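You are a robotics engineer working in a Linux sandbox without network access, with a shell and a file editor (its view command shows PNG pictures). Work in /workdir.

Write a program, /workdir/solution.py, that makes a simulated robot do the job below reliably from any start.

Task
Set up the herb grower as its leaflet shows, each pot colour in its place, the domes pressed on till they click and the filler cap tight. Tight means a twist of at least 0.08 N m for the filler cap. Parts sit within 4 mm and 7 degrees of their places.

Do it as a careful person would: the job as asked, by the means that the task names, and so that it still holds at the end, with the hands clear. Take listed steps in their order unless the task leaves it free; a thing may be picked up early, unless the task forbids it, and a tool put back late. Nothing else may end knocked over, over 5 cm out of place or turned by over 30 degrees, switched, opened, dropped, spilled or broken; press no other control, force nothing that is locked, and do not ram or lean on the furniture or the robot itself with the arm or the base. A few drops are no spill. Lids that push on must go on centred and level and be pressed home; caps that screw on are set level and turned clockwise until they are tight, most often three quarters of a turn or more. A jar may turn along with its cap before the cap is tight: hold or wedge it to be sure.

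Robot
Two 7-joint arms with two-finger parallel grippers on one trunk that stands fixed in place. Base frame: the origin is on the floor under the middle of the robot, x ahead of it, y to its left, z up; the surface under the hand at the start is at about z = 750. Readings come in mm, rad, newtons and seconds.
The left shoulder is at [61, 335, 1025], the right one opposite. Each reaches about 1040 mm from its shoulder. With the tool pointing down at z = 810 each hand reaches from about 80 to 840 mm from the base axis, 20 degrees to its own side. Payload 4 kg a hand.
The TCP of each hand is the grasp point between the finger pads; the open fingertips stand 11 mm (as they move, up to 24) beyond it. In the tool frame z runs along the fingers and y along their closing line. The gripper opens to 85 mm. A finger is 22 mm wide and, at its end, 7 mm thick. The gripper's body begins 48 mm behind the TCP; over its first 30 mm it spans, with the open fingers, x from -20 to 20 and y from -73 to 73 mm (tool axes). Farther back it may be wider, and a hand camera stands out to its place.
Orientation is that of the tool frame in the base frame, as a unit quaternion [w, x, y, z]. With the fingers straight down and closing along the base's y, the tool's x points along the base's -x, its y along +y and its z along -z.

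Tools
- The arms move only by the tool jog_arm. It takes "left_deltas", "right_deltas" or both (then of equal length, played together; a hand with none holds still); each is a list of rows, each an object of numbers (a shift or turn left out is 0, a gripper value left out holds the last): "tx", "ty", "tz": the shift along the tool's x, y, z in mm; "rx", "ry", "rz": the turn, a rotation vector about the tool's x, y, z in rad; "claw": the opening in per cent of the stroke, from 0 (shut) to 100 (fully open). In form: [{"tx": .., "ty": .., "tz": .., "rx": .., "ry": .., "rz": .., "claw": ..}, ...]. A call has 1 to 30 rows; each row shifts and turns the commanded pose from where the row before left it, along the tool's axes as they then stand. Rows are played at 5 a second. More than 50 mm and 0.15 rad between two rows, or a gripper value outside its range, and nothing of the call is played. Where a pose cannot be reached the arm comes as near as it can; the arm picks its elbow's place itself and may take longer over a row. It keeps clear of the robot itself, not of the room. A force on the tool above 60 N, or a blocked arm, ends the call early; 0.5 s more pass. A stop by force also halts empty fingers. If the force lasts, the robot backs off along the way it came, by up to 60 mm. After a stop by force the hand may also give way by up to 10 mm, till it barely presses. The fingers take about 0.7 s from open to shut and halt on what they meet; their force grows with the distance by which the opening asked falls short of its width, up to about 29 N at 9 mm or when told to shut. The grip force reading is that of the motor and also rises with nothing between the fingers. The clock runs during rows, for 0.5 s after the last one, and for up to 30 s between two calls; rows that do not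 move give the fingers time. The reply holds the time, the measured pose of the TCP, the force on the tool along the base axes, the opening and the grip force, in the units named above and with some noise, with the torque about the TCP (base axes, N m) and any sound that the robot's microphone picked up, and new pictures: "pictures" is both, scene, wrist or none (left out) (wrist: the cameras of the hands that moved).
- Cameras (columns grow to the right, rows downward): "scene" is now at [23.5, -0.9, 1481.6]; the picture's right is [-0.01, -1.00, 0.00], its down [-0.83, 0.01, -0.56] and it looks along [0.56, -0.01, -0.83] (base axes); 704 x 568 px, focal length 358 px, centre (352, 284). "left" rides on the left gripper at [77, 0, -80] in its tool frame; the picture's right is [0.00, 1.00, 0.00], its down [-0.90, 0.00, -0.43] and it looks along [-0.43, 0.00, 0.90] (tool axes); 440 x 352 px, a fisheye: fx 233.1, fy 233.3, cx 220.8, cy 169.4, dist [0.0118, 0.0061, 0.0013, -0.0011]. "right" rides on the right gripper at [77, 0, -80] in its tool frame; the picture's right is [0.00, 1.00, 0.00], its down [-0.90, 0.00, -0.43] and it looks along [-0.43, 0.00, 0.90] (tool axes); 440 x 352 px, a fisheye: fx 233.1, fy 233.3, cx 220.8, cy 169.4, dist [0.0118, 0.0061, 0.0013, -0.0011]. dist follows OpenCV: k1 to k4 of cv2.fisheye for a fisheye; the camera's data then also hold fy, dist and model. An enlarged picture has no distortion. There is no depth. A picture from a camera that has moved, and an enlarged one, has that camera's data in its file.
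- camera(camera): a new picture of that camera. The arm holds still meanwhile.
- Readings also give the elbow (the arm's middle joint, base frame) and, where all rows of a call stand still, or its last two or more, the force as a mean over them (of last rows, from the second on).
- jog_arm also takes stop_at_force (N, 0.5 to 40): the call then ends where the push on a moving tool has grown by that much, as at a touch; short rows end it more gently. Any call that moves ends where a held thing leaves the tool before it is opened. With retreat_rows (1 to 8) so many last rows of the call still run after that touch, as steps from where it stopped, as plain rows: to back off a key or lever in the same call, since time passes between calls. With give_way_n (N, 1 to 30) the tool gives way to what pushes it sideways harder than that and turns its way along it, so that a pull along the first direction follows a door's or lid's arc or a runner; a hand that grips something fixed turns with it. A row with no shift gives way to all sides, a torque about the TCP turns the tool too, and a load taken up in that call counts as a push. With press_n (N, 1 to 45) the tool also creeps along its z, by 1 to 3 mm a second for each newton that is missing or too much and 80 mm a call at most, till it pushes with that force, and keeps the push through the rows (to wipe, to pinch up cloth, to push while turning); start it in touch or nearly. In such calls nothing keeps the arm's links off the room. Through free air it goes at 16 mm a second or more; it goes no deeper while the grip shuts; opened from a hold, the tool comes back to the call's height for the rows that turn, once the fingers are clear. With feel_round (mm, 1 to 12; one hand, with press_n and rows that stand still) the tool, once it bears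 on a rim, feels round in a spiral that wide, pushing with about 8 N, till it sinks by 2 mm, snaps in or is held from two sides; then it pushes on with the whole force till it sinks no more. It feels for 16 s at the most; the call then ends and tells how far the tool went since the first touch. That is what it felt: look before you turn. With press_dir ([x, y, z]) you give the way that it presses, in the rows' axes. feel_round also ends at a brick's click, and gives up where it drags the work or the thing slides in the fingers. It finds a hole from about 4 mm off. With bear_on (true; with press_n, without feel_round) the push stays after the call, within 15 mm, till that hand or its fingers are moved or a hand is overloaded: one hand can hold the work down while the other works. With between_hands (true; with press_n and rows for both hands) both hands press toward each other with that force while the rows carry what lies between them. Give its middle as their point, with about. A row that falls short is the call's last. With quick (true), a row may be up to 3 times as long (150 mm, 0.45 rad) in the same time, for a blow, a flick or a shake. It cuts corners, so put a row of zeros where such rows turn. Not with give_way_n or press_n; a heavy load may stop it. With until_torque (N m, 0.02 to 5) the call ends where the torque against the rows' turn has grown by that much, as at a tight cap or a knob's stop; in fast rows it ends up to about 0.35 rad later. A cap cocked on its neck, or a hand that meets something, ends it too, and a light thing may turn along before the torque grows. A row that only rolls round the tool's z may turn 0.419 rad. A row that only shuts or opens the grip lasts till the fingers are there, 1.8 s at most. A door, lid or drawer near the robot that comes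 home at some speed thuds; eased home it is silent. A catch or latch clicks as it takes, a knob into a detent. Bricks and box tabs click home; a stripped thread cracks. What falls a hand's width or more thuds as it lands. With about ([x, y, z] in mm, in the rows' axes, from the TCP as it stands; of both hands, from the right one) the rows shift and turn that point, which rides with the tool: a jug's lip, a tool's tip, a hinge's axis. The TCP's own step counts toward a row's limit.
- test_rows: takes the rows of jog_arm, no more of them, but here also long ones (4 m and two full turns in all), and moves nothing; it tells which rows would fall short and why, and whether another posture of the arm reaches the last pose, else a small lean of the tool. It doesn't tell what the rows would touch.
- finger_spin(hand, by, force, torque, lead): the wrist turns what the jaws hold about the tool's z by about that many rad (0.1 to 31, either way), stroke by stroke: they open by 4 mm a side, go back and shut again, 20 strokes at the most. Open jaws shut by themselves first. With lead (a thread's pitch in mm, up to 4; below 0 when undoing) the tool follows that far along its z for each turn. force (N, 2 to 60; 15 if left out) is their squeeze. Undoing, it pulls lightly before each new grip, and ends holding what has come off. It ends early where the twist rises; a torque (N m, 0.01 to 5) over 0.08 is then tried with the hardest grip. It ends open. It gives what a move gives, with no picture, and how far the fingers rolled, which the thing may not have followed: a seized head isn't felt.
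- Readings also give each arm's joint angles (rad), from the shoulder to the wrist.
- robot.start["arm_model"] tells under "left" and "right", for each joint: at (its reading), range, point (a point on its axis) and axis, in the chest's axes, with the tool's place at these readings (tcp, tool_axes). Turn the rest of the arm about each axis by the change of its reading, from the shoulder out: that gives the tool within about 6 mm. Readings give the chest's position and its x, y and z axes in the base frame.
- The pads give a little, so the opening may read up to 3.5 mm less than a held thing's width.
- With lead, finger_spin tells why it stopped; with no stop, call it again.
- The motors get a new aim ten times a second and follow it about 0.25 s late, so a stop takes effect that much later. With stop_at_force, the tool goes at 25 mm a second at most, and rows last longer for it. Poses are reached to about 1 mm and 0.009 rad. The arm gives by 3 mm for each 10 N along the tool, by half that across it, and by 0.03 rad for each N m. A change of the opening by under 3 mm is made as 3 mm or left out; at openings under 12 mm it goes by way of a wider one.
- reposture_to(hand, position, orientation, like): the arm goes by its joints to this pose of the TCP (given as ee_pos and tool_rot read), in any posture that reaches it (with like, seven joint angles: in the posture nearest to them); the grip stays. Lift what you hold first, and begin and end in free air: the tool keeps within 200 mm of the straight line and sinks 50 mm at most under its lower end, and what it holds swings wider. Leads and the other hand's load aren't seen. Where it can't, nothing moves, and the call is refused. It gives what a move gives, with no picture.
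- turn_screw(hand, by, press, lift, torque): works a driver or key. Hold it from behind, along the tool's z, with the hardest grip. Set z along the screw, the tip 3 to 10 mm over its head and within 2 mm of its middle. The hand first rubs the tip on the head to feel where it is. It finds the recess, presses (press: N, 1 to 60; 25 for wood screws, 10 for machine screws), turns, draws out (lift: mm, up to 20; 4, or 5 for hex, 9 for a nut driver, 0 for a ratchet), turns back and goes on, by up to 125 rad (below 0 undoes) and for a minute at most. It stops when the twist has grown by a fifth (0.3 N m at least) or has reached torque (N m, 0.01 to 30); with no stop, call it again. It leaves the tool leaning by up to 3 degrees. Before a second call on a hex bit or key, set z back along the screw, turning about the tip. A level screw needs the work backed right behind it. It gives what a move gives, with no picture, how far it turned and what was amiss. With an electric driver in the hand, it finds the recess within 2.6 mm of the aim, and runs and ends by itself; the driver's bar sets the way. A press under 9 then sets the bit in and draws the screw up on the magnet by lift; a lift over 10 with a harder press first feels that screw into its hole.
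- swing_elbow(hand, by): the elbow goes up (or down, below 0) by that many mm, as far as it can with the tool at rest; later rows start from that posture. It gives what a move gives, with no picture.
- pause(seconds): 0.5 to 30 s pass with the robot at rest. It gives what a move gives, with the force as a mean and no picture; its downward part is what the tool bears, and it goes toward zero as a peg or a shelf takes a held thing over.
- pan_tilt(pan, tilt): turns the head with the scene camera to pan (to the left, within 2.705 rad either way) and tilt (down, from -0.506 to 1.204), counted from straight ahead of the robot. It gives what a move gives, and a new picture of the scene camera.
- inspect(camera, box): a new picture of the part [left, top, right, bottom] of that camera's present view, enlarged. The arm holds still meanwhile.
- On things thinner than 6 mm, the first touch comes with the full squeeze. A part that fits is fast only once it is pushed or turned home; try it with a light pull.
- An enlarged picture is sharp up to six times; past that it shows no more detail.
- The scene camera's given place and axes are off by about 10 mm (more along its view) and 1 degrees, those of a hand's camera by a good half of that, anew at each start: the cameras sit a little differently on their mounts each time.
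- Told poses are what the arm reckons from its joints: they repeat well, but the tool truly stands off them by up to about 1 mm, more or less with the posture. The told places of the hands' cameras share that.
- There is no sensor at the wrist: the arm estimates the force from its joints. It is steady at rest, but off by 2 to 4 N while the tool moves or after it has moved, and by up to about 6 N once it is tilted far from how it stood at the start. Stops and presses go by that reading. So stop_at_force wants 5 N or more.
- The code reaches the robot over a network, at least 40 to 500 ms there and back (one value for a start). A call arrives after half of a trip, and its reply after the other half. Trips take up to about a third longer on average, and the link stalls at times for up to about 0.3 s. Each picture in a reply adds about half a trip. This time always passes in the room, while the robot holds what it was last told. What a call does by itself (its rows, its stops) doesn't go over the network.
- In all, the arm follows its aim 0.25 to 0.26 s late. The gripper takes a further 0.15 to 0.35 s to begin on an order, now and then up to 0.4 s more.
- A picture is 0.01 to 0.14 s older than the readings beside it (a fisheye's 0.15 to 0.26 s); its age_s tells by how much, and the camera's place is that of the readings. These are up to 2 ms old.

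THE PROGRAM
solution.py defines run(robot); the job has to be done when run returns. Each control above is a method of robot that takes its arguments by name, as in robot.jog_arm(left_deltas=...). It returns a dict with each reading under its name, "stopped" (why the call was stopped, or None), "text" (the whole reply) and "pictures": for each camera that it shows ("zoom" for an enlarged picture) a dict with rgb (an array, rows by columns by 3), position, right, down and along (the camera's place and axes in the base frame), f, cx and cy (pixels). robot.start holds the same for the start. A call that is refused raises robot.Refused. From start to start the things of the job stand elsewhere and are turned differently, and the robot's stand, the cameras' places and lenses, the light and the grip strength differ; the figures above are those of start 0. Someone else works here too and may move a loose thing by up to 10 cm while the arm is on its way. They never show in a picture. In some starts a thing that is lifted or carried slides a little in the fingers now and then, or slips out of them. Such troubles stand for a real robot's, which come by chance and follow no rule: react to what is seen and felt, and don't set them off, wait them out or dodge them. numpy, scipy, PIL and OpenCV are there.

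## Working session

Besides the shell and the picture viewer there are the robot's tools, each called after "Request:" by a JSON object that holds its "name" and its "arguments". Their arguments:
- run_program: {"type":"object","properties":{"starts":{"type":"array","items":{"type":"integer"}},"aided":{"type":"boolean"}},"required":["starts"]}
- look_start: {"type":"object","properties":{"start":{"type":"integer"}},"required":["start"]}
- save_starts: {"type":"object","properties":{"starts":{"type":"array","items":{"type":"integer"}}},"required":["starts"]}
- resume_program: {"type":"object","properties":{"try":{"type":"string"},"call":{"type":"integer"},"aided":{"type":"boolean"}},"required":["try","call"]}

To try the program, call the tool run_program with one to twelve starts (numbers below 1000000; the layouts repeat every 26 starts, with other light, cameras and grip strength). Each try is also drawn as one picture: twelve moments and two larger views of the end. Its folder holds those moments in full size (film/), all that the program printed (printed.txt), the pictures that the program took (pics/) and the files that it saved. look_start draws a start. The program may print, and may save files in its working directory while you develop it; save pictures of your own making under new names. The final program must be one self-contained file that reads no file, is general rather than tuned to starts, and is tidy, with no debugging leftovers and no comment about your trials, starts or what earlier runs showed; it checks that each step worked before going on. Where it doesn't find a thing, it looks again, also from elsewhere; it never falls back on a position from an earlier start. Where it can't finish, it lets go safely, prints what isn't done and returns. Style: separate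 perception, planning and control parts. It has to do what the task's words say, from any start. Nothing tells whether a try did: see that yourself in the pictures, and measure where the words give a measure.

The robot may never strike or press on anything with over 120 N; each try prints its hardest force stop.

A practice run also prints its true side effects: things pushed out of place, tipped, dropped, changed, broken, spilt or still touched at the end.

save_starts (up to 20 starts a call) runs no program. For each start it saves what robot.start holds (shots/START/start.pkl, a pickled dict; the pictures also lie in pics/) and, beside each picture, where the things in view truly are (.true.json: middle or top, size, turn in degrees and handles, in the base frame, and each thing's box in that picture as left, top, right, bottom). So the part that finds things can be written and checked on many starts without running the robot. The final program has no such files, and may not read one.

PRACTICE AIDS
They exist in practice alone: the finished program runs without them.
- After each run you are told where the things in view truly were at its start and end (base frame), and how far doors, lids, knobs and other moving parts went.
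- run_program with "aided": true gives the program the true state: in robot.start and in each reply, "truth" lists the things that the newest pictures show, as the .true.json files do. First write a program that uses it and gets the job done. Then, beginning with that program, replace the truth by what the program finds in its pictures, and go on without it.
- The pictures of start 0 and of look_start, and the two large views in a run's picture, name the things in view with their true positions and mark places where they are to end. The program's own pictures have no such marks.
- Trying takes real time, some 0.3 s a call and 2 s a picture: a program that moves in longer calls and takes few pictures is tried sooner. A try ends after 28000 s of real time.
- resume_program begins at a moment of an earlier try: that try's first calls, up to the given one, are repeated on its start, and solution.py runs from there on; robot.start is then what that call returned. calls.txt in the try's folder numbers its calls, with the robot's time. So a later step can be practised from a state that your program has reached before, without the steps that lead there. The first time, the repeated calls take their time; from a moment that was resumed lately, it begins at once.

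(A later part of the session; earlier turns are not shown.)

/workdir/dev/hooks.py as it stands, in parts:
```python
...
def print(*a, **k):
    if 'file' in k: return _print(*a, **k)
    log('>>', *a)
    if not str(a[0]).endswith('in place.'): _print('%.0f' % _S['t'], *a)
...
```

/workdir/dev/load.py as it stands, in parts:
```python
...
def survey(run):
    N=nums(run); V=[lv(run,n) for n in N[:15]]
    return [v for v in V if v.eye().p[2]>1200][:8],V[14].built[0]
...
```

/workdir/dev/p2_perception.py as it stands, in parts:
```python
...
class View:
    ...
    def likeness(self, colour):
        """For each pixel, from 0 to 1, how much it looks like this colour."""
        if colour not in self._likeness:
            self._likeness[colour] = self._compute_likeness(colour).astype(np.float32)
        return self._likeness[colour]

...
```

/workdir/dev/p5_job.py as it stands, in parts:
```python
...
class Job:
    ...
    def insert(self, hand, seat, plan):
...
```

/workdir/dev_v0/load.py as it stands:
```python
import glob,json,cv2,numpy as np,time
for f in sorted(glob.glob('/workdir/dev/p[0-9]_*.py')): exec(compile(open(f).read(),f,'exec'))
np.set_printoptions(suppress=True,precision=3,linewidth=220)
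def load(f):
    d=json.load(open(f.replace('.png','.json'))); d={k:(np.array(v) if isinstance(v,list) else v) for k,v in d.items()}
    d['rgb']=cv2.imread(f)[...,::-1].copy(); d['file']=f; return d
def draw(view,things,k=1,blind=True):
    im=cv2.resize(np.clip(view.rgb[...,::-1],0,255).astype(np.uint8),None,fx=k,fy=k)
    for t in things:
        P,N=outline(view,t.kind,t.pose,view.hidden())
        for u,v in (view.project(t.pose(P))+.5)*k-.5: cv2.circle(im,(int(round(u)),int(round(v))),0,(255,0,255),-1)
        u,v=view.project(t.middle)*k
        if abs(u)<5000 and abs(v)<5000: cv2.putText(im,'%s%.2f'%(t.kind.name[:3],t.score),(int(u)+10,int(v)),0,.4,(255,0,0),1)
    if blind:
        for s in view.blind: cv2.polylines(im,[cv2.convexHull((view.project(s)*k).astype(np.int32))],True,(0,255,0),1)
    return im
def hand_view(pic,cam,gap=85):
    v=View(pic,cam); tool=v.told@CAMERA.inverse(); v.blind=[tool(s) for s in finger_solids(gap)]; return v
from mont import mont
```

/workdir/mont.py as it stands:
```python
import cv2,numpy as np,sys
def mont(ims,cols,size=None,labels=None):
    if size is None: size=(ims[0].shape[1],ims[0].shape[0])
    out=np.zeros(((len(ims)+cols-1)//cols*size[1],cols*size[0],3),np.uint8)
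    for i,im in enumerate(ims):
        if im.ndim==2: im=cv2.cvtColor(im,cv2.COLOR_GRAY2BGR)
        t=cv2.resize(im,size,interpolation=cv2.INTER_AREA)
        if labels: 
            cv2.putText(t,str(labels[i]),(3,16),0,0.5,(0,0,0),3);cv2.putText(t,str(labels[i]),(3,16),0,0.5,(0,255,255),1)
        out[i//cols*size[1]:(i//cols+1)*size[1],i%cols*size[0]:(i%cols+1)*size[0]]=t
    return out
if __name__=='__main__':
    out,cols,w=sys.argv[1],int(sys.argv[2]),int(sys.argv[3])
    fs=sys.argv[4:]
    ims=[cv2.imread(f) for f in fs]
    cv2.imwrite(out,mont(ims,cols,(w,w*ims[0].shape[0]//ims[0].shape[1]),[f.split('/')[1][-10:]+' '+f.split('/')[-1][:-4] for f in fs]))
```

```bash
cd /workdir && cat dev/p3*.py dev/p4*.py
```

```text
# ======================================================================================
# Planning
# ======================================================================================

SHOULDER = np.array([60.0, 330.0, 1025.0])      # the left one; the right arm is the left one's mirror image
UPPER_ARM, FOREARM, WRIST_TO_TCP = 420.8, 314.4, 309.5
JOINT_LIMITS = np.array([3.05, 2.2, 3.05, 2.53, 3.05, 2.04, 3.05])
DOWN = np.diag([1.0, -1.0, -1.0])
TILTS = np.arange(-60, 61, 5) * DEG


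def pointing(yaw, tilt=0.0):
    """A tool orientation with the camera toward `yaw`, and the fingers swung from straight down toward it."""
    return turn(Z * yaw) @ turn(-Y * tilt) @ DOWN


def posture(side, pose):
    """The joint angles for a tool pose with the elbow up and a little out, and the wrist's place from the shoulder."""
    mirror = np.array([1, side, 1])
    R = pose.R * mirror * mirror[:, None]
    wrist = pose.p * mirror - WRIST_TO_TCP * R[:, 2] - SHOULDER
    span, line = min(length(wrist), UPPER_ARM + FOREARM - 1), unit(wrist)
    along = (span ** 2 + UPPER_ARM ** 2 - FOREARM ** 2) / (2 * span)
    up = turn(-line * 20 * DEG) @ unit(Z - line * line[2])
    elbow = line * along + up * np.sqrt(max(0.0, UPPER_ARM ** 2 - along ** 2))
    q1, q2 = -bearing(elbow), angle_between(elbow, Z)
    upper = turn(-Z * q1) @ turn(Y * q2)
    forearm = upper.T @ (line * span - elbow)
    q3, q4 = bearing(forearm), angle_between(forearm, Z)
    rest = (upper @ turn(Z * q3) @ turn(Y * q4)).T @ R @ np.diag([-1, -1, 1])
    return np.array([q1, q2, q3, q4, bearing(rest[:, 2]), angle_between(rest[:, 2], Z),
                     np.arctan2(rest[2, 1], -rest[2, 0])]), wrist


def strain(side, pose):
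    """How awkward a tool pose is for an arm; infinite out of its reach."""
    joints, wrist = posture(side, pose)
    span, spare = length(wrist), (JOINT_LIMITS - abs(joints))[[1, 3, 5, 6]]
    if span > 712 or spare.min() < 0.08 or wrist[0] < 90:
        return np.inf
    return float(1.5 * ramp(span, 660, 712) + ramp(spare, 0.5, 0.08).sum() + ramp(wrist[0], 220, 90)
                 + 0.6 * ramp(abs(joints[4]), 1.2, 2.4) + 0.6 * ramp(joints[5], 0.5, 0.1)
                 + 0.1 * abs(joints[6]) + ramp(-wrist[1], 200, 700))


class Relief:
    """The heights of what the hand has to keep clear of."""

    def __init__(self, bench, but=None):
        self._things = paint(bench.things(but))
        self._all = np.maximum(self._things, bench.clutter)
        self._grown = {}

    def depth(self, points, margin, clutter=True):
        """How far some points have to rise to be above all that is within `margin` of them sideways."""
        if (margin, clutter) not in self._grown:
            self._grown[margin, clutter] = cv2.dilate(self._all if clutter else self._things, disc(margin / CELL))
        cells = np.clip(np.round((points[:, :2] - MAP_CORNER) / CELL).astype(int), 0, np.array(MAP_SHAPE) - 1)
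        return float((self._grown[margin, clutter][cells[:, 0], cells[:, 1]] - points[:, 2]).max())

    def crowding(self, points):
        """The cost of the hand's being this near to things; infinite where it would touch a known one."""
        if self.depth(points, 2, clutter=False) > 0:
            return np.inf
        return float(sum(weight * ramp(self.depth(points, margin), 0, 6) for margin, weight in ((2, 6), (6, 2), (14, 0.7))))


# ---- Grasps ----------------------------------------------------------------------------

def grasps(thing):
    """The tool poses at which a part can be taken where it lies, each with its grip."""
    axis = thing.pose.R[:, 2]
    for grip in thing.kind.grips:
        point = thing.pose(grip.point)
        if grip.axis is None and abs(axis[2]) > 0.99:
            yaws = np.arange(0, 360, 15) * DEG
        else:
            closing = np.cross(axis, Z) if grip.axis is None else thing.pose.R @ grip.axis
            yaws = bearing(closing) + np.array([-np.pi, np.pi]) / 2
        lowest = max(point[2] - grip.depth, thing.bottom + 1.5)
        for yaw in yaws:
            for tilt in TILTS:
                R = pointing(yaw, tilt)
                tip = point + 10 * R[:, 2]
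                tip[2] = lowest + 11 * abs(np.sin(tilt))
                yield grip, Pose(tip - tip_reach(grip.width) * R[:, 2], R)


def sight_cost(tool, kind, tip):
    """The cost of a held part's tip being hard to see: behind the fingers, out of the picture, or seen end on."""
    eye = tool @ CAMERA
    _, down, ahead = eye.inverse()(tip)
    below = np.arctan2(down, ahead)
    return float(6 * ramp(below, 18 * DEG, 28 * DEG) + 4 * ramp(-below, 26 * DEG, 40 * DEG)
                 + (kind.height / 110) ** 4 * ramp(angle_between(eye.p - tip, Z), 20 * DEG, 8 * DEG))


def lean(tool):
    return angle_between(tool.R[:, 2], -Z)


def spin(side, tool):
    """How far the hand is turned about its fingers from having its camera on the side away from the shoulder."""
    camera = turn_onto(tool.R[:, 2], -Z) @ tool.R[:, 0]
    return wrap(bearing(camera) - bearing(tool.p - SHOULDER * (1, side, 1)))


class Plan:
    """How one hand takes a part and brings it to a seat."""

    def __init__(self, side, grip, pick, gap, seat, symmetry, drop, cost):
        self.side, self.grip, self.pick, self.seat = side, grip, pick, seat
        self.gap = gap                          # the opening on the way down to the part
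        self.symmetry = symmetry                # which of the part's equivalent poses it ends in
        self.drop = drop                        # how far above its seat it is let go
        self.cost = cost


RELEASE = 11.0                                  # how much wider than a part the fingers open to leave it


def plan_picks(thing, relief, sides):
    """The ways to take a part, as (cost, side, grip, tool pose, opening), the best first."""
    picks = []
    for grip, tool in grasps(thing):
        strains = {side: strain(side, tool) for side in sides}
        if min(strains.values()) == np.inf:
            continue
        gaps = [min(STROKE, grip.width + spare) for spare in (26, 12)]
        crowding, gap = min((relief.crowding(tool(hand_skin(gap, grip.width))) + extra, gap)
                            for gap, extra in zip(gaps, (0, 0.4)))
        for side in sides:
            if crowding + strains[side] < np.inf:
                cost = (strains[side] + strain(side, tool.shifted(Z * 90))) / 2 + crowding
                off_middle = abs(tool.R[:, 0] @ (thing.pose(grip.point) - thing.middle))
                picks.append((cost + 1.2 * lean(tool) + off_middle / 60, side, grip, tool, gap))
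    return sorted((pick for pick in picks if pick[0] < np.inf), key=lambda pick: pick[0])


def placing_cost(side, grip, tool, seat, relief):
    """The cost of bringing a part to its seat with the tool ending thus, and the height to let it go at."""
    hover = tool.shifted(Z * (seat.entry + 25))
    cost = (strain(side, tool) + strain(side, hover)) / 2
    if cost == np.inf or seat.push and (not grip.firm or seat.kind is CAP and lean(tool) > 3 * DEG):
        return np.inf, 0.0
    points = tool(hand_skin(grip.width + RELEASE, grip.width))
    drop = max(0.0, relief.depth(points, 2, clutter=False) + (1.5 if seat.drop else 0.01))
    if drop > seat.drop + 0.5:
        return np.inf, 0.0
    if seat.carrier:
        cost += sight_cost(tool, seat.kind, seat.pose.p)
    return cost + relief.crowding(points + Z * drop) + 0.03 * drop, drop


def plan_move(thing, seat, picks, relief):
    """The best of some picks from which a part can be brought to a seat; None if there is none."""
    best, placings = None, {}
    for pick_cost, side, grip, pick, gap in picks:
        if best and pick_cost >= best.cost:
            break
        hold = thing.pose.inverse() @ pick
        for symmetry in thing.kind.symmetries:
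            tool = seat.pose @ symmetry @ hold
            if lean(tool) > 66 * DEG:
                continue
            key = (side, grip, tuple(np.round(tool.p)), tuple(np.round(tool.R, 1).flat))
            if key not in placings:
                placings[key] = placing_cost(side, grip, tool, seat, relief)
            cost, drop = placings[key]
            cost += pick_cost + 0.6 * lean(tool) + 0.1 * abs(spin(side, tool) - spin(side, pick))
            if cost < (best.cost if best else np.inf):
                best = Plan(side, grip, pick, gap, seat, symmetry, drop, cost)
    return best


def free_spots(thing, relief, middle_y):
    """Roomy poses on the near part of the table to put a part down in, the handiest first."""
    kind, spots = thing.kind, []
    for yaw in [0.0] if kind.is_round else np.arange(0, 360, 30) * DEG:
        for x in np.arange(380, 701, 40):
            for y in np.arange(-400, 401, 40) + middle_y:
                pose = resting(kind, kind.rests[0], yaw, (x, y), TABLE)
                points = pose(kind.skin) * (1, 1, 0) + Z * (TABLE + 1)
                if points[:, 0].min() > 340 and abs(points[:, 1] - middle_y).max() < 440 and relief.depth(points, 14) < 0:
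                    spots.append((length(thing.middle[:2] - (x, y)) + 250 * (relief.depth(points, 40) > 0), pose))
    return [pose for _, pose in sorted(spots, key=lambda spot: spot[0])]


def plan_detour(thing, seat, picks, relief, middle_y):
    """The best way to put a part down where a second grasp can bring it to its seat: its total cost, and its plan."""
    best, tried = (np.inf, None), []
    for pose in free_spots(thing, relief, middle_y):
        if any(length(pose.p - other.p) < 110 and np.allclose(pose.R, other.R) for other in tried):
            continue
        tried.append(pose)
        first = plan_move(thing, Seat(thing.kind, None, pose), picks, relief)
        moved = Thing(thing.kind, pose)
        second = first and plan_move(moved, seat, plan_picks(moved, relief, (1, -1)), relief)
        if second and first.cost / 2 + second.cost + 1 < best[0]:
            best = (first.cost / 2 + second.cost + 1, first)
        if best[0] < 3 + len(tried) * (0.7 if thing.kind.is_round else 0.1) or len(tried) > 70:
            break
    return best


def plan_part(thing, seat, bench, put_down_before, sides=(1, -1)):
    """A plan that brings a part to its seat, or else to a spot from where it can be; None if there is none."""
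    picks = plan_picks(thing, Relief(bench), sides)
    relief = Relief(bench, but=thing)
    direct = plan_move(thing, seat, picks, relief)
    if not picks or direct and (direct.cost < 4.5 or put_down_before):
        return direct
    cost, detour = plan_detour(thing, seat, picks, relief, bench.tank.middle[1])
    return direct if direct and direct.cost < cost else detour


# ---- Routes ----------------------------------------------------------------------------

def turned_between(side, start, goal, share):
    """The orientation part way between two tool poses, such that the wrist never turns the wrong way round."""
    swings = [turn_onto(-Z, pose.R[:, 2]) for pose in (start, goal)]
    yaws = [spin(side, pose) + bearing(pose.p - SHOULDER * (1, side, 1)) for pose in (start, goal)]
    swing = turn((1 - share) * turn_vector(swings[0]) + share * turn_vector(swings[1]))
    return swing @ pointing((1 - share) * yaws[0] + share * yaws[1])


def track(side, start, goal, vias):
    """Tool poses from start to goal by way of some places; the tool turns on the longest leg."""
    corners = [start.p[:2], *vias, goal.p[:2]]
    legs = [length(b - a) for a, b in zip(corners, corners[1:])]
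    turning = abs(spin(side, goal) - spin(side, start)) + angle_between(start.R[:, 2], goal.R[:, 2])
    poses, longest = [start], int(np.argmax(legs))
    for index, (a, b) in enumerate(zip(corners, corners[1:])):
        steps = int(np.ceil(max(legs[index] / 20, turning / 0.15 if index == longest else 0, 0.1)))
        for share in np.arange(1, steps + 1) / steps:
            R = turned_between(side, start, goal, share if index == longest else float(index > longest))
            poses.append(Pose((*(a + share * (b - a)), 0), R))
    return poses


def plan_route(side, start, goal, points, relief):
    """Tool poses that lead up, across and down, with the points of the hand and its load clear of everything."""
    routes = []
    for limit in (np.inf, 680, 560):
        vias = [np.array([limit, end.p[1]]) for end in (start, goal) if end.p[0] > limit + 20]
        if limit < np.inf and not vias:
            continue
        poses = track(side, start, goal, vias)
        height = 20 + max(pose.p[2] + relief.depth(pose(points), 14, clutter=min(
            length((pose.p - end.p)[:2]) for end in (start, goal)) > 30) for pose in poses)
        heights = np.linspace(max(start.p[2], height), max(goal.p[2], height), len(poses))
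        poses = [Pose((*pose.p[:2], z), pose.R) for pose, z in zip(poses, heights)]
        cost = heights.mean() + 3 * len(poses) + 100 * sum(strain(side, pose) == np.inf for pose in poses)
        routes.append((cost, poses + [goal]))
    return min(routes, key=lambda route: route[0])[1]


def hover_pose(goal, load, seat):
    """A tool pose over a seat, drawn back from the camera's side until the seat shows past the held part."""
    mouth = seat.pose.p + lathe([(20, seat.entry)], sides=12)
    back = -unit(goal.R[:, 0] * (1, 1, 0))
    for shift in (0, 15, 30, 45):
        by = Z * (seat.entry + 25) + back * shift
        if Thing(load.kind, load.pose.shifted(by)).hides((goal.shifted(by) @ CAMERA).p, mouth).mean() < 0.45:
            return goal.shifted(by)
    return goal.shifted(Z * (seat.entry + 25))


def viewpoint(R, point, distance):
    """The tool pose of this orientation whose camera has a point straight ahead at this distance."""
    return Pose(point - R @ CAMERA((0, 0, distance)), R)


def plan_view(side, point, wanted, distance, bench):
    """A safe tool pose in reach from which a point is in plain sight, in an orientation near the wanted one."""
    relief, options = Relief(bench), []
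    ring = point + lathe([(12, -8), (12, 12)], sides=6)
    covers = [thing for thing in bench.things() if 30 < length(thing.middle - point) < 200 and thing.top > point[2]]
    for R in [wanted] + [pointing(yaw * DEG, tilt * DEG) for yaw in range(0, 360, 30) for tilt in (0, 12, 25, 40, 55)]:
        pose = viewpoint(R, point, distance)
        rise = max(0.0, relief.depth(pose(hand_skin(STROKE, STROKE)), 14) + 20)
        pose = pose.shifted(Z * rise)
        cost = strain(side, pose) + length(turn_vector(R @ wanted.T)) + rise / 40
        if cost < np.inf:
            eye = (pose @ CAMERA).p
            hidden = np.any([thing.hides(eye, ring) for thing in covers] + [np.zeros(len(ring))], axis=0).mean()
            options.append((cost + 6 * hidden + 3 * ramp(angle_between(eye - point, Z), 35 * DEG, 70 * DEG), pose))
    return min(options, key=lambda option: option[0], default=(0, None))[1]


# ======================================================================================
# Control
# ======================================================================================

class Trouble(Exception):
    """Something did not go as planned."""


class Hand:
    """One arm with its gripper and camera. Each move starts from the pose that was last read."""

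    def __init__(self, robot, name):
        self.robot, self.name = robot, name
        self.side = 1 if name == 'left' else -1
        self.lens = robot.start['pictures'][name]
        self.camera = Camera(name, self.lens['rgb'])
        self.kind = None                        # the kind of the part that it holds,
        self.hold = Pose()                      # that part's pose in the tool frame,
        self.width = 0.0                        # and its width between the pads
        self.parked = False
        self._read(robot.start)

    def _read(self, reply):
        w, x, y, z = reply[self.name + '_tool_rot']
        self.pose = Pose(reply[self.name + '_ee_pos'], Rotation.from_quat([x, y, z, w]).as_matrix())
        self.gap = reply[self.name + '_finger_gap']
        self.force = np.array(reply[self.name + '_ft_force'])
        self.joints = np.array(reply[self.name + '_joint angles'])
        self.reply = reply
        return reply

    @property
    def load(self):
        return Thing(self.kind, self.pose @ self.hold)

    def points(self, gap):
        """Points on the hand, opened this far, and on what it holds, in the tool frame."""
        if self.kind:
            return np.vstack([hand_skin(self.width, self.width), self.hold(self.kind.skin)])
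        gap = min(STROKE, 10 * np.ceil(gap / 10))
        return hand_skin(gap, gap)

    def _rows(self, poses, stride=None, swing=0.13):
        """The rows that lead through some poses, in steps of at most `stride` mm and `swing` rad if so asked."""
        if stride:
            poses = self._paced(poses, stride, swing)
        steps = [a.inverse() @ b for a, b in zip([self.pose] + poses, poses)]
        return [dict(zip(('tx', 'ty', 'tz', 'rx', 'ry', 'rz'), map(float, np.r_[step.p, turn_vector(step.R)])))
                for step in steps]

    def _paced(self, poses, stride, swing):
        poses = [self.pose] + poses
        twists = [np.r_[b.p - a.p, turn_vector(b.R @ a.R.T)] for a, b in zip(poses, poses[1:])]
        times = np.cumsum([0] + [max(length(t[:3]) / stride, length(t[3:]) / swing, 1e-6) for t in twists])
        paced = []
        for time in np.linspace(0, times[-1], int(np.ceil(times[-1])) + 1)[1:]:
            leg = min(np.searchsorted(times, time), len(twists)) - 1
            share = (time - times[leg]) / (times[leg + 1] - times[leg])
            paced.append(poses[leg].moved(twists[leg] * share, poses[leg].p))
        return paced

    def _jog(self, rows, **options):
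        """Plays rows; tells whether they were stopped early, and raises Trouble if the load is lost."""
        self.parked = False
        for first in range(0, len(rows), 30):
            reply = self._read(self.robot.jog_arm(**{self.name + '_deltas': rows[first:first + 30]}, **options))
            if self.kind and (self.gap < self.width - 5 or self.gap < 2):
                name, self.kind = self.kind.name, None
                raise Trouble(f'the {name} left the fingers')
            if reply['stopped']:
                return True
        return False

    def reaches(self, poses):
        picked = [poses[i] for i in np.unique(np.linspace(0, len(poses) - 1, 30).round().astype(int))]
        return 'fall short' not in self.robot.test_rows(**{self.name + '_deltas': self._rows(picked)})['text']

    def follow(self, poses, gap=None):
        """Goes through some poses in free air and comes to rest, with the fingers at `gap` if it is given."""
        rows = self._rows(poses, 30 if self.kind else 45) + [{'tz': 0.0}] * 2
        if gap is not None:
            rows[0]['claw'] = 100 * gap / STROKE
        if self._jog(rows):
            raise Trouble(f'the {self.name} arm was stopped: {self.reply["stopped"]}')

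    def rise(self, by):
        self.follow([self.pose.shifted(Z * by)])

    def settle(self, target, point=np.zeros(3), tolerance=0.35):
        """Goes to a pose close by, and corrects until a point of the tool frame is truly in place."""
        self.follow([target])
        for _ in range(3):
            miss = target(point) - self.pose(point)
            if length(miss[:2]) < tolerance and abs(miss[2]) < 1.5:
                break
            self._jog(self._rows([self.pose.shifted(miss + Z * 2.5), self.pose.shifted(miss)]) + [{'tz': 0.0}])

    def feel_down(self, by, stride=4.0, force=7.0):
        """Goes down until it touches something; tells whether it did."""
        return self._jog(self._rows([self.pose.shifted(-Z * by)], stride), stop_at_force=force)

    def press(self, force, seconds=1.0, **options):
        """Presses straight down with a force."""
        self._jog([{'tz': 0.0}] * round(5 * seconds), press_n=force, press_dir=list(self.pose.R.T @ -Z), **options)

    def relax(self):
        """Takes the push off what the hand bears on."""
        if self.force[2] > 5:
            self._jog(self._rows([self.pose.shifted(Z * (self.force[2] - 2) / 3.3)]))

    def set_gap(self, gap):
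        self._jog([{'claw': 100 * min(gap, STROKE) / STROKE}])

    def grasp(self, thing, width):
        self.set_gap(0)
        if not width - 4.5 < self.gap < width + 3:
            raise Trouble(f'the fingers shut to {self.gap:.0f} mm on the {thing.kind.name}')
        self.kind, self.hold, self.width = thing.kind, self.pose.inverse() @ thing.pose, width

    def release(self):
        self.kind = None
        self.set_gap(self.width + RELEASE)

    def screw(self, by, torque):
        return self._read(self.robot.finger_spin(hand=self.name, by=by, force=25, torque=torque, lead=3))

    def reposture(self, pose):
        """Goes to a pose high in free air by the joints, ending with the elbow up and the wrist unwound."""
        x, y, z, w = Rotation.from_matrix(pose.R).as_quat()
        self._read(self.robot.reposture_to(hand=self.name, position=pose.p.tolist(), orientation=[w, x, y, z],
                                           like=posture(self.side, pose)[0].tolist()))

    def _pixel(self, points):
        """Where some points are in the fisheye picture."""
        local = (self.pose @ CAMERA).inverse()(points)
        angle = np.arctan2(np.linalg.norm(local[:, :2], axis=1), local[:, 2])
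        return unit(local[:, :2]) * angle[:, None] * self.lens['f'] + (self.lens['cx'], self.lens['cy'])

    def look(self, points=None, half=120):
        """A view of some points, or else of the middle of the fisheye picture, `half` pixels to each side."""
        middle = np.array([self.lens['cx'], self.lens['cy']])
        if points is not None:
            pixels = np.clip(self._pixel(points), middle - (185, 168), middle + (185, 168))
            middle, half = (pixels.min(0) + pixels.max(0)) / 2, np.ptp(pixels, axis=0) / 2
        corners = np.r_[np.maximum(middle - half, 0), np.minimum(middle + half, self.lens['rgb'].shape[1::-1])]
        picture = self.robot.inspect(camera=self.name, box=corners.tolist())['pictures']['zoom']
        return View(picture, self.camera, [self.pose(solid) for solid in finger_solids(self.gap)])
```

```bash
cd /workdir && cat dev/p5*.py dev/hooks.py dev/load.py dev/sub.py
```

```text
# ======================================================================================
# The job
# ======================================================================================

def around(point, radius):
    return point + radius * np.vstack([np.eye(3), -np.eye(3)])


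class Job:
    def __init__(self, robot):
        self.hands = {hand.side: hand for hand in (Hand(robot, 'left'), Hand(robot, 'right'))}
        self.bench = None

    # ---- Getting about ---------------------------------------------------------------------

    @staticmethod
    def home(hand):
        return Pose((420, 520 * hand.side, 1080), pointing(0, 10 * DEG))

    def route(self, hand, goal, gap):
        points = hand.points(max(hand.gap, gap or 0))
        if self.bench is None:
            return [goal]
        return plan_route(hand.side, hand.pose, goal, points, Relief(self.bench))

    def go(self, hand, goal, gap=None):
        """Takes a hand to a pose over whatever is in the way, with the other hand parked."""
        other = self.hands[-hand.side]
        if not other.parked:
            self.park(other)
        self._travel(hand, goal, gap)

    def _travel(self, hand, goal, gap):
        route = self.route(hand, goal, gap)
        if not hand.reaches(route):
            self.unwind(hand, goal)
            route = self.route(hand, goal, gap)
            if not hand.reaches(route):
                raise Trouble(f'the {hand.name} arm does not reach {goal.p.round()}')
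        hand.follow(route, gap)

    def unwind(self, hand, toward):
        """Gives an arm a fresh posture, high over the near part of the table, for going on toward a pose."""
        route = self.route(hand, Pose((min(hand.pose.p[0], 540), hand.pose.p[1], 1060), hand.pose.R), None)
        while len(route) > 1 and not hand.reaches(route):
            route = route[:len(route) // 2]
        hand.follow(route)
        goal = Pose((480, np.clip(toward.p[1], *sorted((50 * hand.side, 520 * hand.side))), 1080), toward.R)
        hand.reposture(goal if strain(hand.side, goal) < 2 else self.home(hand))

    def park(self, hand):
        self._travel(hand, self.home(hand), None)
        if abs(hand.joints - posture(hand.side, hand.pose)[0]).max() > 1.2:
            hand.reposture(self.home(hand))
        hand.parked = True

    # ---- Looking ---------------------------------------------------------------------------

    def sweep(self, hand, shift=0):
        """Views from above of one hand's half of the table."""
        views = []
        for x, y in ((430, 440), (720, 440), (720, 150), (430, 150)):
            self.go(hand, Pose((x, (y + shift) * hand.side, 1150), pointing(0, 25 * DEG)), STROKE)
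            views.append(hand.look(half=125))
        return views

    def survey(self):
        """Finds the tank, learns on it how the hand cameras sit, and maps the table."""
        for hand in self.hands.values():
            hand.reposture(self.home(hand))
            hand.parked = True
        overhead, close, tank = [], [], None
        for hand in self.hands.values():
            overhead += self.sweep(hand)
            tanks = filter(None, (find_tank(view, view.eye().p, 260) for view in overhead))
            tank = tank or max(tanks, key=lambda thing: thing.score, default=None)
            if tank is None:
                raise Trouble('the tank is not in sight')
            self.bench = Bench(tank)
            for yaw, tilt, distance in ((-75, 5, 230), (-10, 40, 210), (60, 10, 230)):
                R = pointing(yaw * hand.side * DEG, tilt * DEG)
                self.go(hand, viewpoint(R, tank.pose((0, 0, TANK_RIM)), distance))
                close.append(hand.look(half=150))
        calibrate(overhead + close, tank)
        self.bench.notice(overhead)
        self.bench.carve(overhead)

    def look_at(self, hand, point, R, distance, half=120):
        """A view of a point from about this far, with the hand in about this orientation."""
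        pose = plan_view(hand.side, point, R, distance, self.bench)
        if pose is None:
            raise Trouble(f'the {hand.name} hand cannot get to see {point.round()}')
        self.go(hand, pose, STROKE)
        return hand.look(half=half)

    def search(self, kind):
        """Looks over the whole table again, from new places, until a part of this kind shows."""
        for shift in (60, -70):
            for hand in self.hands.values():
                self.bench.notice(self.sweep(hand, shift))
                if self.bench.parts(kind):
                    return
        raise Trouble(f'no {kind.name} is in sight')

    # ---- Taking a part ---------------------------------------------------------------------

    def take(self, seat, put_down_before):
        """Picks up a part for a seat; gives the hand, its plan and the seat that the plan leads to."""
        thing, hand = None, None
        for _ in range(8):
            if thing is None:
                if not self.bench.parts(seat.kind):
                    self.search(seat.kind)
                parts = sorted(self.bench.parts(seat.kind), key=lambda part: length(part.middle - seat.pose.p))
                for thing in parts:
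                    plan = plan_part(thing, seat, self.bench, put_down_before)
                    if plan:
                        break
                else:
                    raise Trouble(f'no grasp on a {seat.kind.name} is free')
            hand = self.hands[plan.side]
            expected = thing.middle
            view = self.look_at(hand, expected, plan.pick.R, 150 + thing.kind.size * 0.8)
            self.bench.notice([view])
            seen = [part for part in self.bench.loose if part.kind is seat.kind
                    and length(part.middle - expected) < 20 and share_shown(view, part, self.bench.built) > 0.7]
            if not seen:
                self.bench.notice([self.look_at(hand, expected, plan.pick.R, 330)])
                thing = None
                continue
            thing = seen[0]
            plan = plan_part(thing, seat, self.bench, put_down_before, (hand.side,))
            if plan is None:
                thing = None
                continue
            self.grasp(hand, thing, plan)
            return hand, plan
        raise Trouble(f'no {seat.kind.name} could be made out from close by')

    def grasp(self, hand, thing, plan):
        tips = plan.pick(hand_skin(plan.gap, plan.grip.width))[:, 2].min()
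        above = thing.top + 10 - tips
        self.go(hand, plan.pick.shifted(Z * (above + 25)), plan.gap)
        hand.settle(plan.pick.shifted(Z * above), tolerance=0.8)
        if hand.feel_down(hand.pose.p[2] - plan.pick.p[2]):
            if hand.pose.p[2] > plan.pick.p[2] + 3:
                raise Trouble(f'the fingers touched something on the way down to the {thing.kind.name}')
            hand.relax()
        hand.grasp(thing, plan.grip.width)
        self.bench.loose.remove(thing)
        hand.hold.p[1] -= hand.hold(plan.grip.point)[1]

    # ---- Mounting it -----------------------------------------------------------------------

    def aim(self, hand, seat, symmetry):
        """From above the seat, measures how the part sits in the hand and where the seat is; gives the tool's goal."""
        seated = Thing(seat.kind, seat.pose @ symmetry)
        self.go(hand, hover_pose(seated.pose @ hand.hold.inverse(), seated, seat))
        load = hand.load
        points = np.vstack([load.pose(load.kind.skin), around(seat.pose.p + Z * seat.entry, 32)])
        view = hand.look(points)
        pose, quality = fit([view], load, (2, 0.3, 2, 0.01, 0.06, 0.01), 4.0, hand.pose.R, hand.pose(Z * 12))
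        if quality > 0.5:
            hand.hold = hand.pose.inverse() @ pose
        carrier, quality = fit([view], seat.carrier, (1, 1, 0, 0, 0, 0), 2.5,
                               covers=[hand.load] + self.bench.things(but=seat.carrier))
        goal = (carrier if quality > 0.5 else seat.carrier.pose) @ seat.offset
        return goal @ symmetry @ hand.hold.inverse()

    def insert(self, hand, seat, plan):
        for _ in range(3):
            goal = self.aim(hand, seat, plan.symmetry)
            tip = (goal.inverse() @ seat.pose).p
            hand.settle(goal.shifted(Z * (seat.entry + 5)), tip, 0.4 if seat.push or seat.kind is FLOAT else 0.8)
            end = goal.p[2] + plan.drop
            touched = hand.feel_down(min(9, hand.pose.p[2] - end), 2.0)
            if not touched:
                touched = hand.feel_down(hand.pose.p[2] - end + (0 if plan.drop else 4))
            if touched and hand.pose.p[2] > end + 3:
                hand.press(max(seat.push, 10), feel_round=4)
            elif seat.push:
                hand.press(seat.push)
            if hand.pose.p[2] < end + 3:
                hand.relax()
                return
        raise Trouble(f'the {seat.kind.name} does not go in')

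    def put_down(self, hand, plan):
        goal = plan.seat.pose @ plan.symmetry @ hand.hold.inverse()
        self.go(hand, goal.shifted(Z * 12))
        hand.feel_down(18, 2.0)
        hand.relax()
        thing = hand.load
        hand.release()
        self.bench.loose.append(thing)
        hand.rise(40)

    def mount(self, seat):
        """Brings a part to its seat; gives the mounted part."""
        put_down_before = False
        for _ in range(3):
            try:
                hand, plan = self.take(seat, put_down_before)
                if plan.seat is not seat:
                    self.put_down(hand, plan)
                    put_down_before = True
                    continue
                self.insert(hand, seat, plan)
                hand.release()
                thing = Thing(seat.kind, seat.pose)
                if seat.kind is CAP:
                    hand.screw(12, 0.15)
                self.bench.built.append(thing)
                hand.rise(45)
                view = self.look_at(hand, thing.middle, hand.pose.R, 130 + thing.kind.size * 0.8, 100)
                pose, quality = fit([view], thing, (2, 2, 2, 0.02, 0.02, 0.02), 4.0, covers=self.bench.things(but=thing))
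                if quality > 0.5 and thing.kind is DECK:
                    thing.pose = fit_resting([view], thing, 2.0)[0]
                print(f'The {seat.kind.name} is in place.')
                return thing
            except Trouble as trouble:
                print(f'Trouble: {trouble}.')
                for hand in self.hands.values():
                    if hand.kind:
                        raise
        raise Trouble(f'the {seat.kind.name} could not be mounted')

    def build(self):
        self.survey()
        tank = self.bench.tank
        deck = self.mount(Seat(DECK, tank, Pose((0, 0, TANK_RIM - DECK_LIP)), DECK_LIP))
        pots = [self.mount(Seat(POTS[colour], deck, Pose((*place, DECK_TOP - POT_SHOULDER)), POT_SHOULDER, drop=14))
                for colour, place in POT_PLACES]
        for pot in pots:
            self.mount(Seat(PLUG, pot, Pose((0, 0, POT_FLOOR)), POT_TOP - POT_FLOOR, drop=22))
        for pot in pots:
            self.mount(Seat(DOME, pot, Pose((0, 0, POT_STEP)), 16, push=28))
        self.mount(Seat(CAP, deck, Pose((*CAP_PLACE, DECK_TOP + 4)), NECK_TOP - DECK_TOP - 4, push=6))
        self.mount(Seat(FLOAT, deck, Pose((*FLOAT_PLACE, DECK_TOP - FLOAT_COLLAR)), FLOAT_COLLAR, drop=14))
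        pole = self.mount(Seat(POLE, tank, Pose((SOCKET_X, 0, SOCKET_FLOOR)), TANK_RIM - SOCKET_FLOOR, push=15))
        self.mount(Seat(LAMP, pole, Pose((0, 0, POLE_LENGTH - LAMP_SOCKET)), LAMP_SOCKET - 2, push=15))
        for hand in self.hands.values():
            self.park(hand)


def run(robot):
    Job(robot).build()


# ---------------- development hooks ----------------
import time as _time, os as _os, pickle as _pickle, traceback as _tb
np.set_printoptions(suppress=True, precision=2, linewidth=220)
_S = dict(t=0.0, n=0, truth=None, job=None)
def log(*a):
    with open('log.txt', 'a') as f: print('%6.1f' % _S['t'], *a, file=f)
_print = print
def print(*a, **k):
    if 'file' in k: return _print(*a, **k)
    log('>>', *a)
    if not str(a[0]).endswith('in place.'): _print('%.0f' % _S['t'], *a)
def _ps(p): return '%s r%s' % (p.p.round(1), np.degrees(turn_vector(p.R)).round(1))
def _tool(p):
    c = turn_onto(p.R[:, 2], -Z) @ p.R[:, 0]
    return '%s yaw %.0f tilt %.0f' % (p.p.round(1), np.degrees(bearing(c)), np.degrees(np.arcsin(p.R[2, 0])))
class _Robot:
    def __init__(s, r): s._r = r; s.start = r.start; s.Refused = r.Refused
    def __getattr__(s, name):
        f = getattr(s._r, name)
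        def call(**kw):
            r = f(**kw); _S['n'] += 1
            _S['t'] = r.get('time_s', _S['t'])
            if r.get('truth'): _S['truth'] = r['truth']
            h = kw.get('hand') or ('left' if 'left_deltas' in kw else 'right')
            if name == 'test_rows':
                if 'fall short' in r['text']: log('  #%d test_rows' % _S['n'], r['text'][:300])
            elif name != 'inspect':
                opt = {k: (np.round(v, 2).tolist() if not isinstance(v, str) else v) for k, v in kw.items() if 'deltas' not in k and k not in ('hand', 'press_dir', 'like', 'orientation')}
                rows = kw.get(h + '_deltas', [])
                w, x, y, z = r[h + '_tool_rot']; P = Pose(r[h + '_ee_pos'], Rotation.from_quat([x, y, z, w]).as_matrix())
                known = ('stopped', 'text', 'pictures', 'time_s', 'truth', 'chest position', 'chest axes', 'head pan, tilt')
                extra = {k: v for k, v in r.items() if k not in known and not k.startswith(('left_', 'right_', 'left joints', 'right joints'))}
                log('  #%d' % _S['n'], name[:4], h[0], len(rows), opt or '', _tool(P), 'F', r[h + '_ft_force'], 'g', r[h + '_finger_gap'], 'q', np.round(r[h + '_joint angles'], 1), r['stopped'] or '', extra or '')
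                if 'feel_round' in kw or name == 'finger_spin':
                    with open('texts.txt', 'a') as g: _print('#%d' % _S['n'], r['text'], file=g)
            return r
        return call
def draw(view, things, covers=(), k=1):
    im = cv2.resize(np.clip(view.rgb[..., ::-1], 0, 255).astype(np.uint8), None, fx=k, fy=k)
    for t, col in things:
        if share_shown(view, t) == 0: continue
        P, N = outline(view, t.kind, t.pose); P = t.pose(P); P = P[view.shows(P, [c for c in covers if c is not t])]
        for u, v in (view.project(P) + .5) * k - .5: cv2.circle(im, (int(round(u)), int(round(v))), 0, col, -1)
        u, v = view.project(t.middle) * k
        if abs(u) < 5000 and abs(v) < 5000 and t.score != 1: cv2.putText(im, '%s%.2f' % (t.kind.name[:3], t.score), (int(u) + 10, int(v)), 0, .4, (255, 0, 0), 1)
    return im
_look = Hand.look
def _hlook(s, *a, **k):
    v = _look(s, *a, **k); v.n = _S['n']; v.truth = _S['truth']; v.drawn = []
    _os.makedirs('views', exist_ok=True)
    with open('views/%04d.pkl' % v.n, 'wb') as f:
        J = _S['job']; B = J.bench
        ser = lambda T: [(t.kind.name, t.pose.p, t.pose.R, t.score) for t in T]
        _pickle.dump(dict(jpg=cv2.imencode('.png', v.raw)[1], told=(v.told.p, v.told.R), f=v.f, centre=v.centre, name=s.name, wood=s.camera.wood, mount=s.camera.mount, fingers=v.fingers,
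                          tool=(s.pose.p, s.pose.R), truth=v.truth, built=ser(B.built) if B else [], loose=ser(B.loose) if B else [], load=ser([s.load]) if s.kind else []), f)
    return v
Hand.look = _hlook
_vinit = View.__init__
def _vi(s, picture, *a): _vinit(s, picture, *a); s.raw = picture['rgb']
View.__init__ = _vi
def _true(view, thing, pose):
    T = [t for t in (getattr(view, 'truth', None) or []) if thing.kind.name.split()[-1] in t['name'] and 'centre' in t]
    if not T: return ''
    m = pose(thing.kind.middle); t = min(T, key=lambda t: length(m - t['centre']))
    return 'true-err %s tilt %s yaw %s' % ((m - t['centre']).round(1), t['tilt'], t['yaw']) if length(m - t['centre']) < 30 else ''
_fit = fit; _quiet = [0]
def fit(views, thing, *a, **k):
    pose, q = _fit(views, thing, *a, **k)
    if not _quiet[0]:
        v = views[-1]
        log('    fit', v.n, thing.kind.name, 'q %.2f' % q, 'moved', (pose(thing.kind.middle) - thing.middle).round(1), np.degrees(turn_vector(pose.R @ thing.pose.R.T)).round(1), _true(v, thing, pose))
        v.drawn += [(Thing(thing.kind, pose), (255, 0, 255) if not v.drawn else (0, 255, 255))]
        _os.makedirs('ov', exist_ok=True); cv2.imwrite('ov/%04d.jpg' % v.n, draw(v, v.drawn, [c for c in k.get('covers', ()) if c.kind is not v.drawn[0][0].kind or len(v.drawn) == 1]))
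    return pose, q
def _hush(f):
    def g(*a, **k):
        _quiet[0] += 1
        try: return f(*a, **k)
        finally: _quiet[0] -= 1
    return g
_cal = _hush(calibrate)
def calibrate(views, tank):
    r = _cal(views, tank); log('calibrated on', len(r), 'tank', _ps(tank.pose), {v.camera.name: (v.camera.mount * [1, 1, 1, 1e3, 1e3, 1e3]).round(1) for v in r}); return r
_notice = _hush(Bench.notice)
def _n(s, views, *a, **k):
    t0 = _time.process_time(); r = _notice(s, views, *a, **k)
    _os.makedirs('ov', exist_ok=True)
    for v in views: cv2.imwrite('ov/%04d.jpg' % v.n, draw(v, [(t, (255, 0, 255)) for t in s.loose], s.built))
    T = [t for t in s.loose if len(views) > 1 or share_shown(views[0], t, s.built) > .7]
    log('    notice', [v.n for v in views], '%.1fs' % (_time.process_time() - t0), ('\n       ' if len(views) > 1 else '; ').join('%s %s %s%.2f' % (t.kind.name, t.middle.round(1), '' if t.upright else 'tilt %.0f ' % np.degrees(angle_between(t.pose.R[:, 2], Z)), t.score) for t in T))
    return r
Bench.notice = _n
_carve = Bench.carve
def _c(s, views):
    _carve(s, views); a = np.clip((s.clutter - TABLE) * .77, 0, 255).astype(np.uint8); b = np.clip((paint(s.things()) - TABLE > 0) * 80 + (paint(s.things()) - TABLE) * 2, 0, 255).astype(np.uint8)
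    cv2.imwrite('map.png', np.dstack([np.where(a > 0, 120, 0).astype(np.uint8), b, a])[::-1, ::-1])
Bench.carve = _c
_plan = plan_part
def plan_part(thing, seat, *a, **k):
    t0 = _time.process_time(); p = _plan(thing, seat, *a, **k)
    log('  plan', thing.kind.name, thing.middle.round(1), '%.1fs' % (_time.process_time() - t0), 'NONE' if p is None else 'cost %.1f side %d pick %s gap %.0f drop %.1f -> %s %s' % (p.cost, p.side, _tool(p.pick), p.gap, p.drop, 'seat' if p.seat is seat else 'STOP', _tool(p.seat.pose @ p.symmetry @ thing.pose.inverse() @ p.pick)))
    return p
_jinit = Job.__init__
def _ji(s, robot): _S['job'] = s; _jinit(s, robot)
Job.__init__ = _ji
_run = run
def run(robot):
    try: (globals().get('experiment') or _run)(_Robot(robot))
    except Exception:
        log(_tb.format_exc()); _print(_tb.format_exc()[-600:])
import glob,json,cv2,numpy as np,time,pickle,sys
sys.path.insert(0,'/workdir')
from mont import mont
for f in sorted(glob.glob('/workdir/dev/p[0-9]_*.py')): exec(compile(open(f).read(),f,'exec'))
np.set_printoptions(suppress=True,precision=2,linewidth=220)
_h=open('/workdir/dev/hooks.py').read(); exec(_h[_h.index('def draw('):_h.index('_look = Hand')])
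KN={k.name:k for k in KINDS+[TANK]}
class Cam: pass
_cams={}
def lv(run,n,mount=None):
    run=glob.glob(f'/workdir/runs/{run}*')[0] if '/' not in run else run
    d=pickle.load(open(f'{run}/views/{n:04d}.pkl','rb'))
    if (run,d['name']) not in _cams:
        c=Cam(); c.name=d['name']; c.wood=d['wood']; c.mount=np.zeros(6)
        for f in sorted(glob.glob(f'{run}/views/*.pkl'))[::-1]:
            e=pickle.load(open(f,'rb'))
            if e['name']==c.name: c.mount=e['mount']; c.wood=e['wood']; break
        _cams[run,d['name']]=c
    p,R=d['told']; raw=cv2.imdecode(d['jpg'],1)
    v=View(dict(rgb=raw,position=p,right=R[:,0],down=R[:,1],along=R[:,2],f=d['f'],cx=d['centre'][0]+.5,cy=d['centre'][1]+.5),_cams[run,d['name']],d['fingers'])
    T=lambda L:[Thing(KN[n],Pose(p,R),s) for n,p,R,s in L]
    v.n=n; v.raw=raw; v.tool=Pose(*d['tool']); v.truth=d['truth']; v.built=T(d['built']); v.loose=T(d['loose']); v.load=(T(d['load']) or [None])[0]
    return v
def nums(run):
    run=glob.glob(f'/workdir/runs/{run}*')[0] if '/' not in run else run
    return [int(f[-8:-4]) for f in sorted(glob.glob(f'{run}/views/*.pkl'))]
def survey(run):
    N=nums(run); V=[lv(run,n) for n in N[:15]]
    return [v for v in V if v.eye().p[2]>1200][:8],V[14].built[0]
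def mapim(b):
    a=np.clip((b.clutter-TABLE)*.77,0,255).astype(np.uint8); g=paint(b.things())-TABLE; g=np.clip((g>0)*80+g*2,0,255).astype(np.uint8)
    return np.dstack([np.where(a>0,120,0).astype(np.uint8),g,a])[::-1,::-1]
M=(255,0,255)
def sub(f,*pairs):
    f='/workdir/dev/'+f
    s=open(f).read()
    for a,b in zip(pairs[::2],pairs[1::2]):
        assert s.count(a)==1,(f,a,s.count(a))
        s=s.replace(a,b)
    open(f,'w').write(s)
def between(f,a,b,new):
    f='/workdir/dev/'+f
    s=open(f).read()
    assert s.count(a)==1,(f,a,s.count(a))
    i=s.index(a); j=s.index(b,i+1) if b else len(s)
    open(f,'w').write(s[:i]+new+s[j:])
```

View /workdir/start0/pics/000_scene.png

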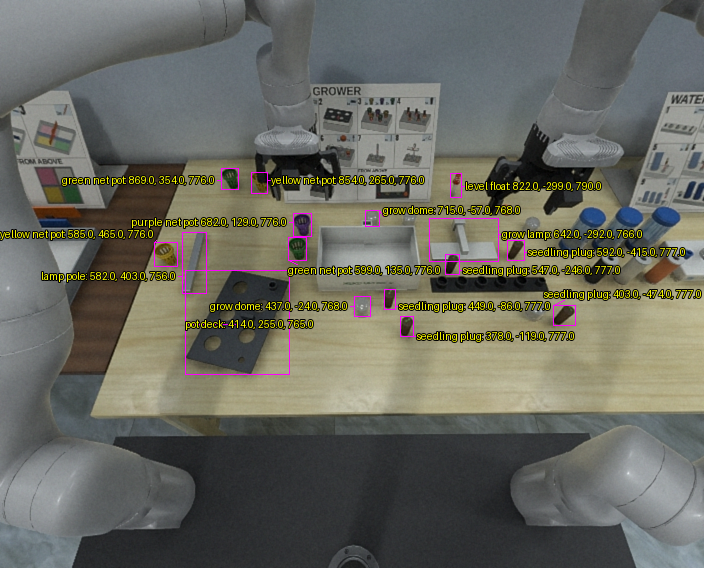

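```bash
cd /workdir && cat > t4.py <<'EOF'
import sys; sys.path.insert(0,'dev')
exec(open('dev/load.py').read())
run=sys.argv[1]
V,tank=survey(run)
ims=[]
for v in V[4:]:
    w=v.likeness('wood')
    im=np.clip(v.rgb[...,::-1],0,255).astype(np.uint8)
    ims+= [im, np.dstack([(w*255).astype(np.uint8)]*3)]
    print(v.shape, v.f)
a=np.vstack([np.hstack([cv2.resize(i,(440,440)) for i in ims[:4]]),np.hstack([cv2.resize(i,(440,440)) for i in ims[4:]])])
cv2.imwrite('tmp/a.png',a)
EOF
python3 t4.py 009_start0
```

```text
(440, 440) 332.9
(440, 440) 332.9
(440, 440) 332.9
(440, 440) 332.9
```

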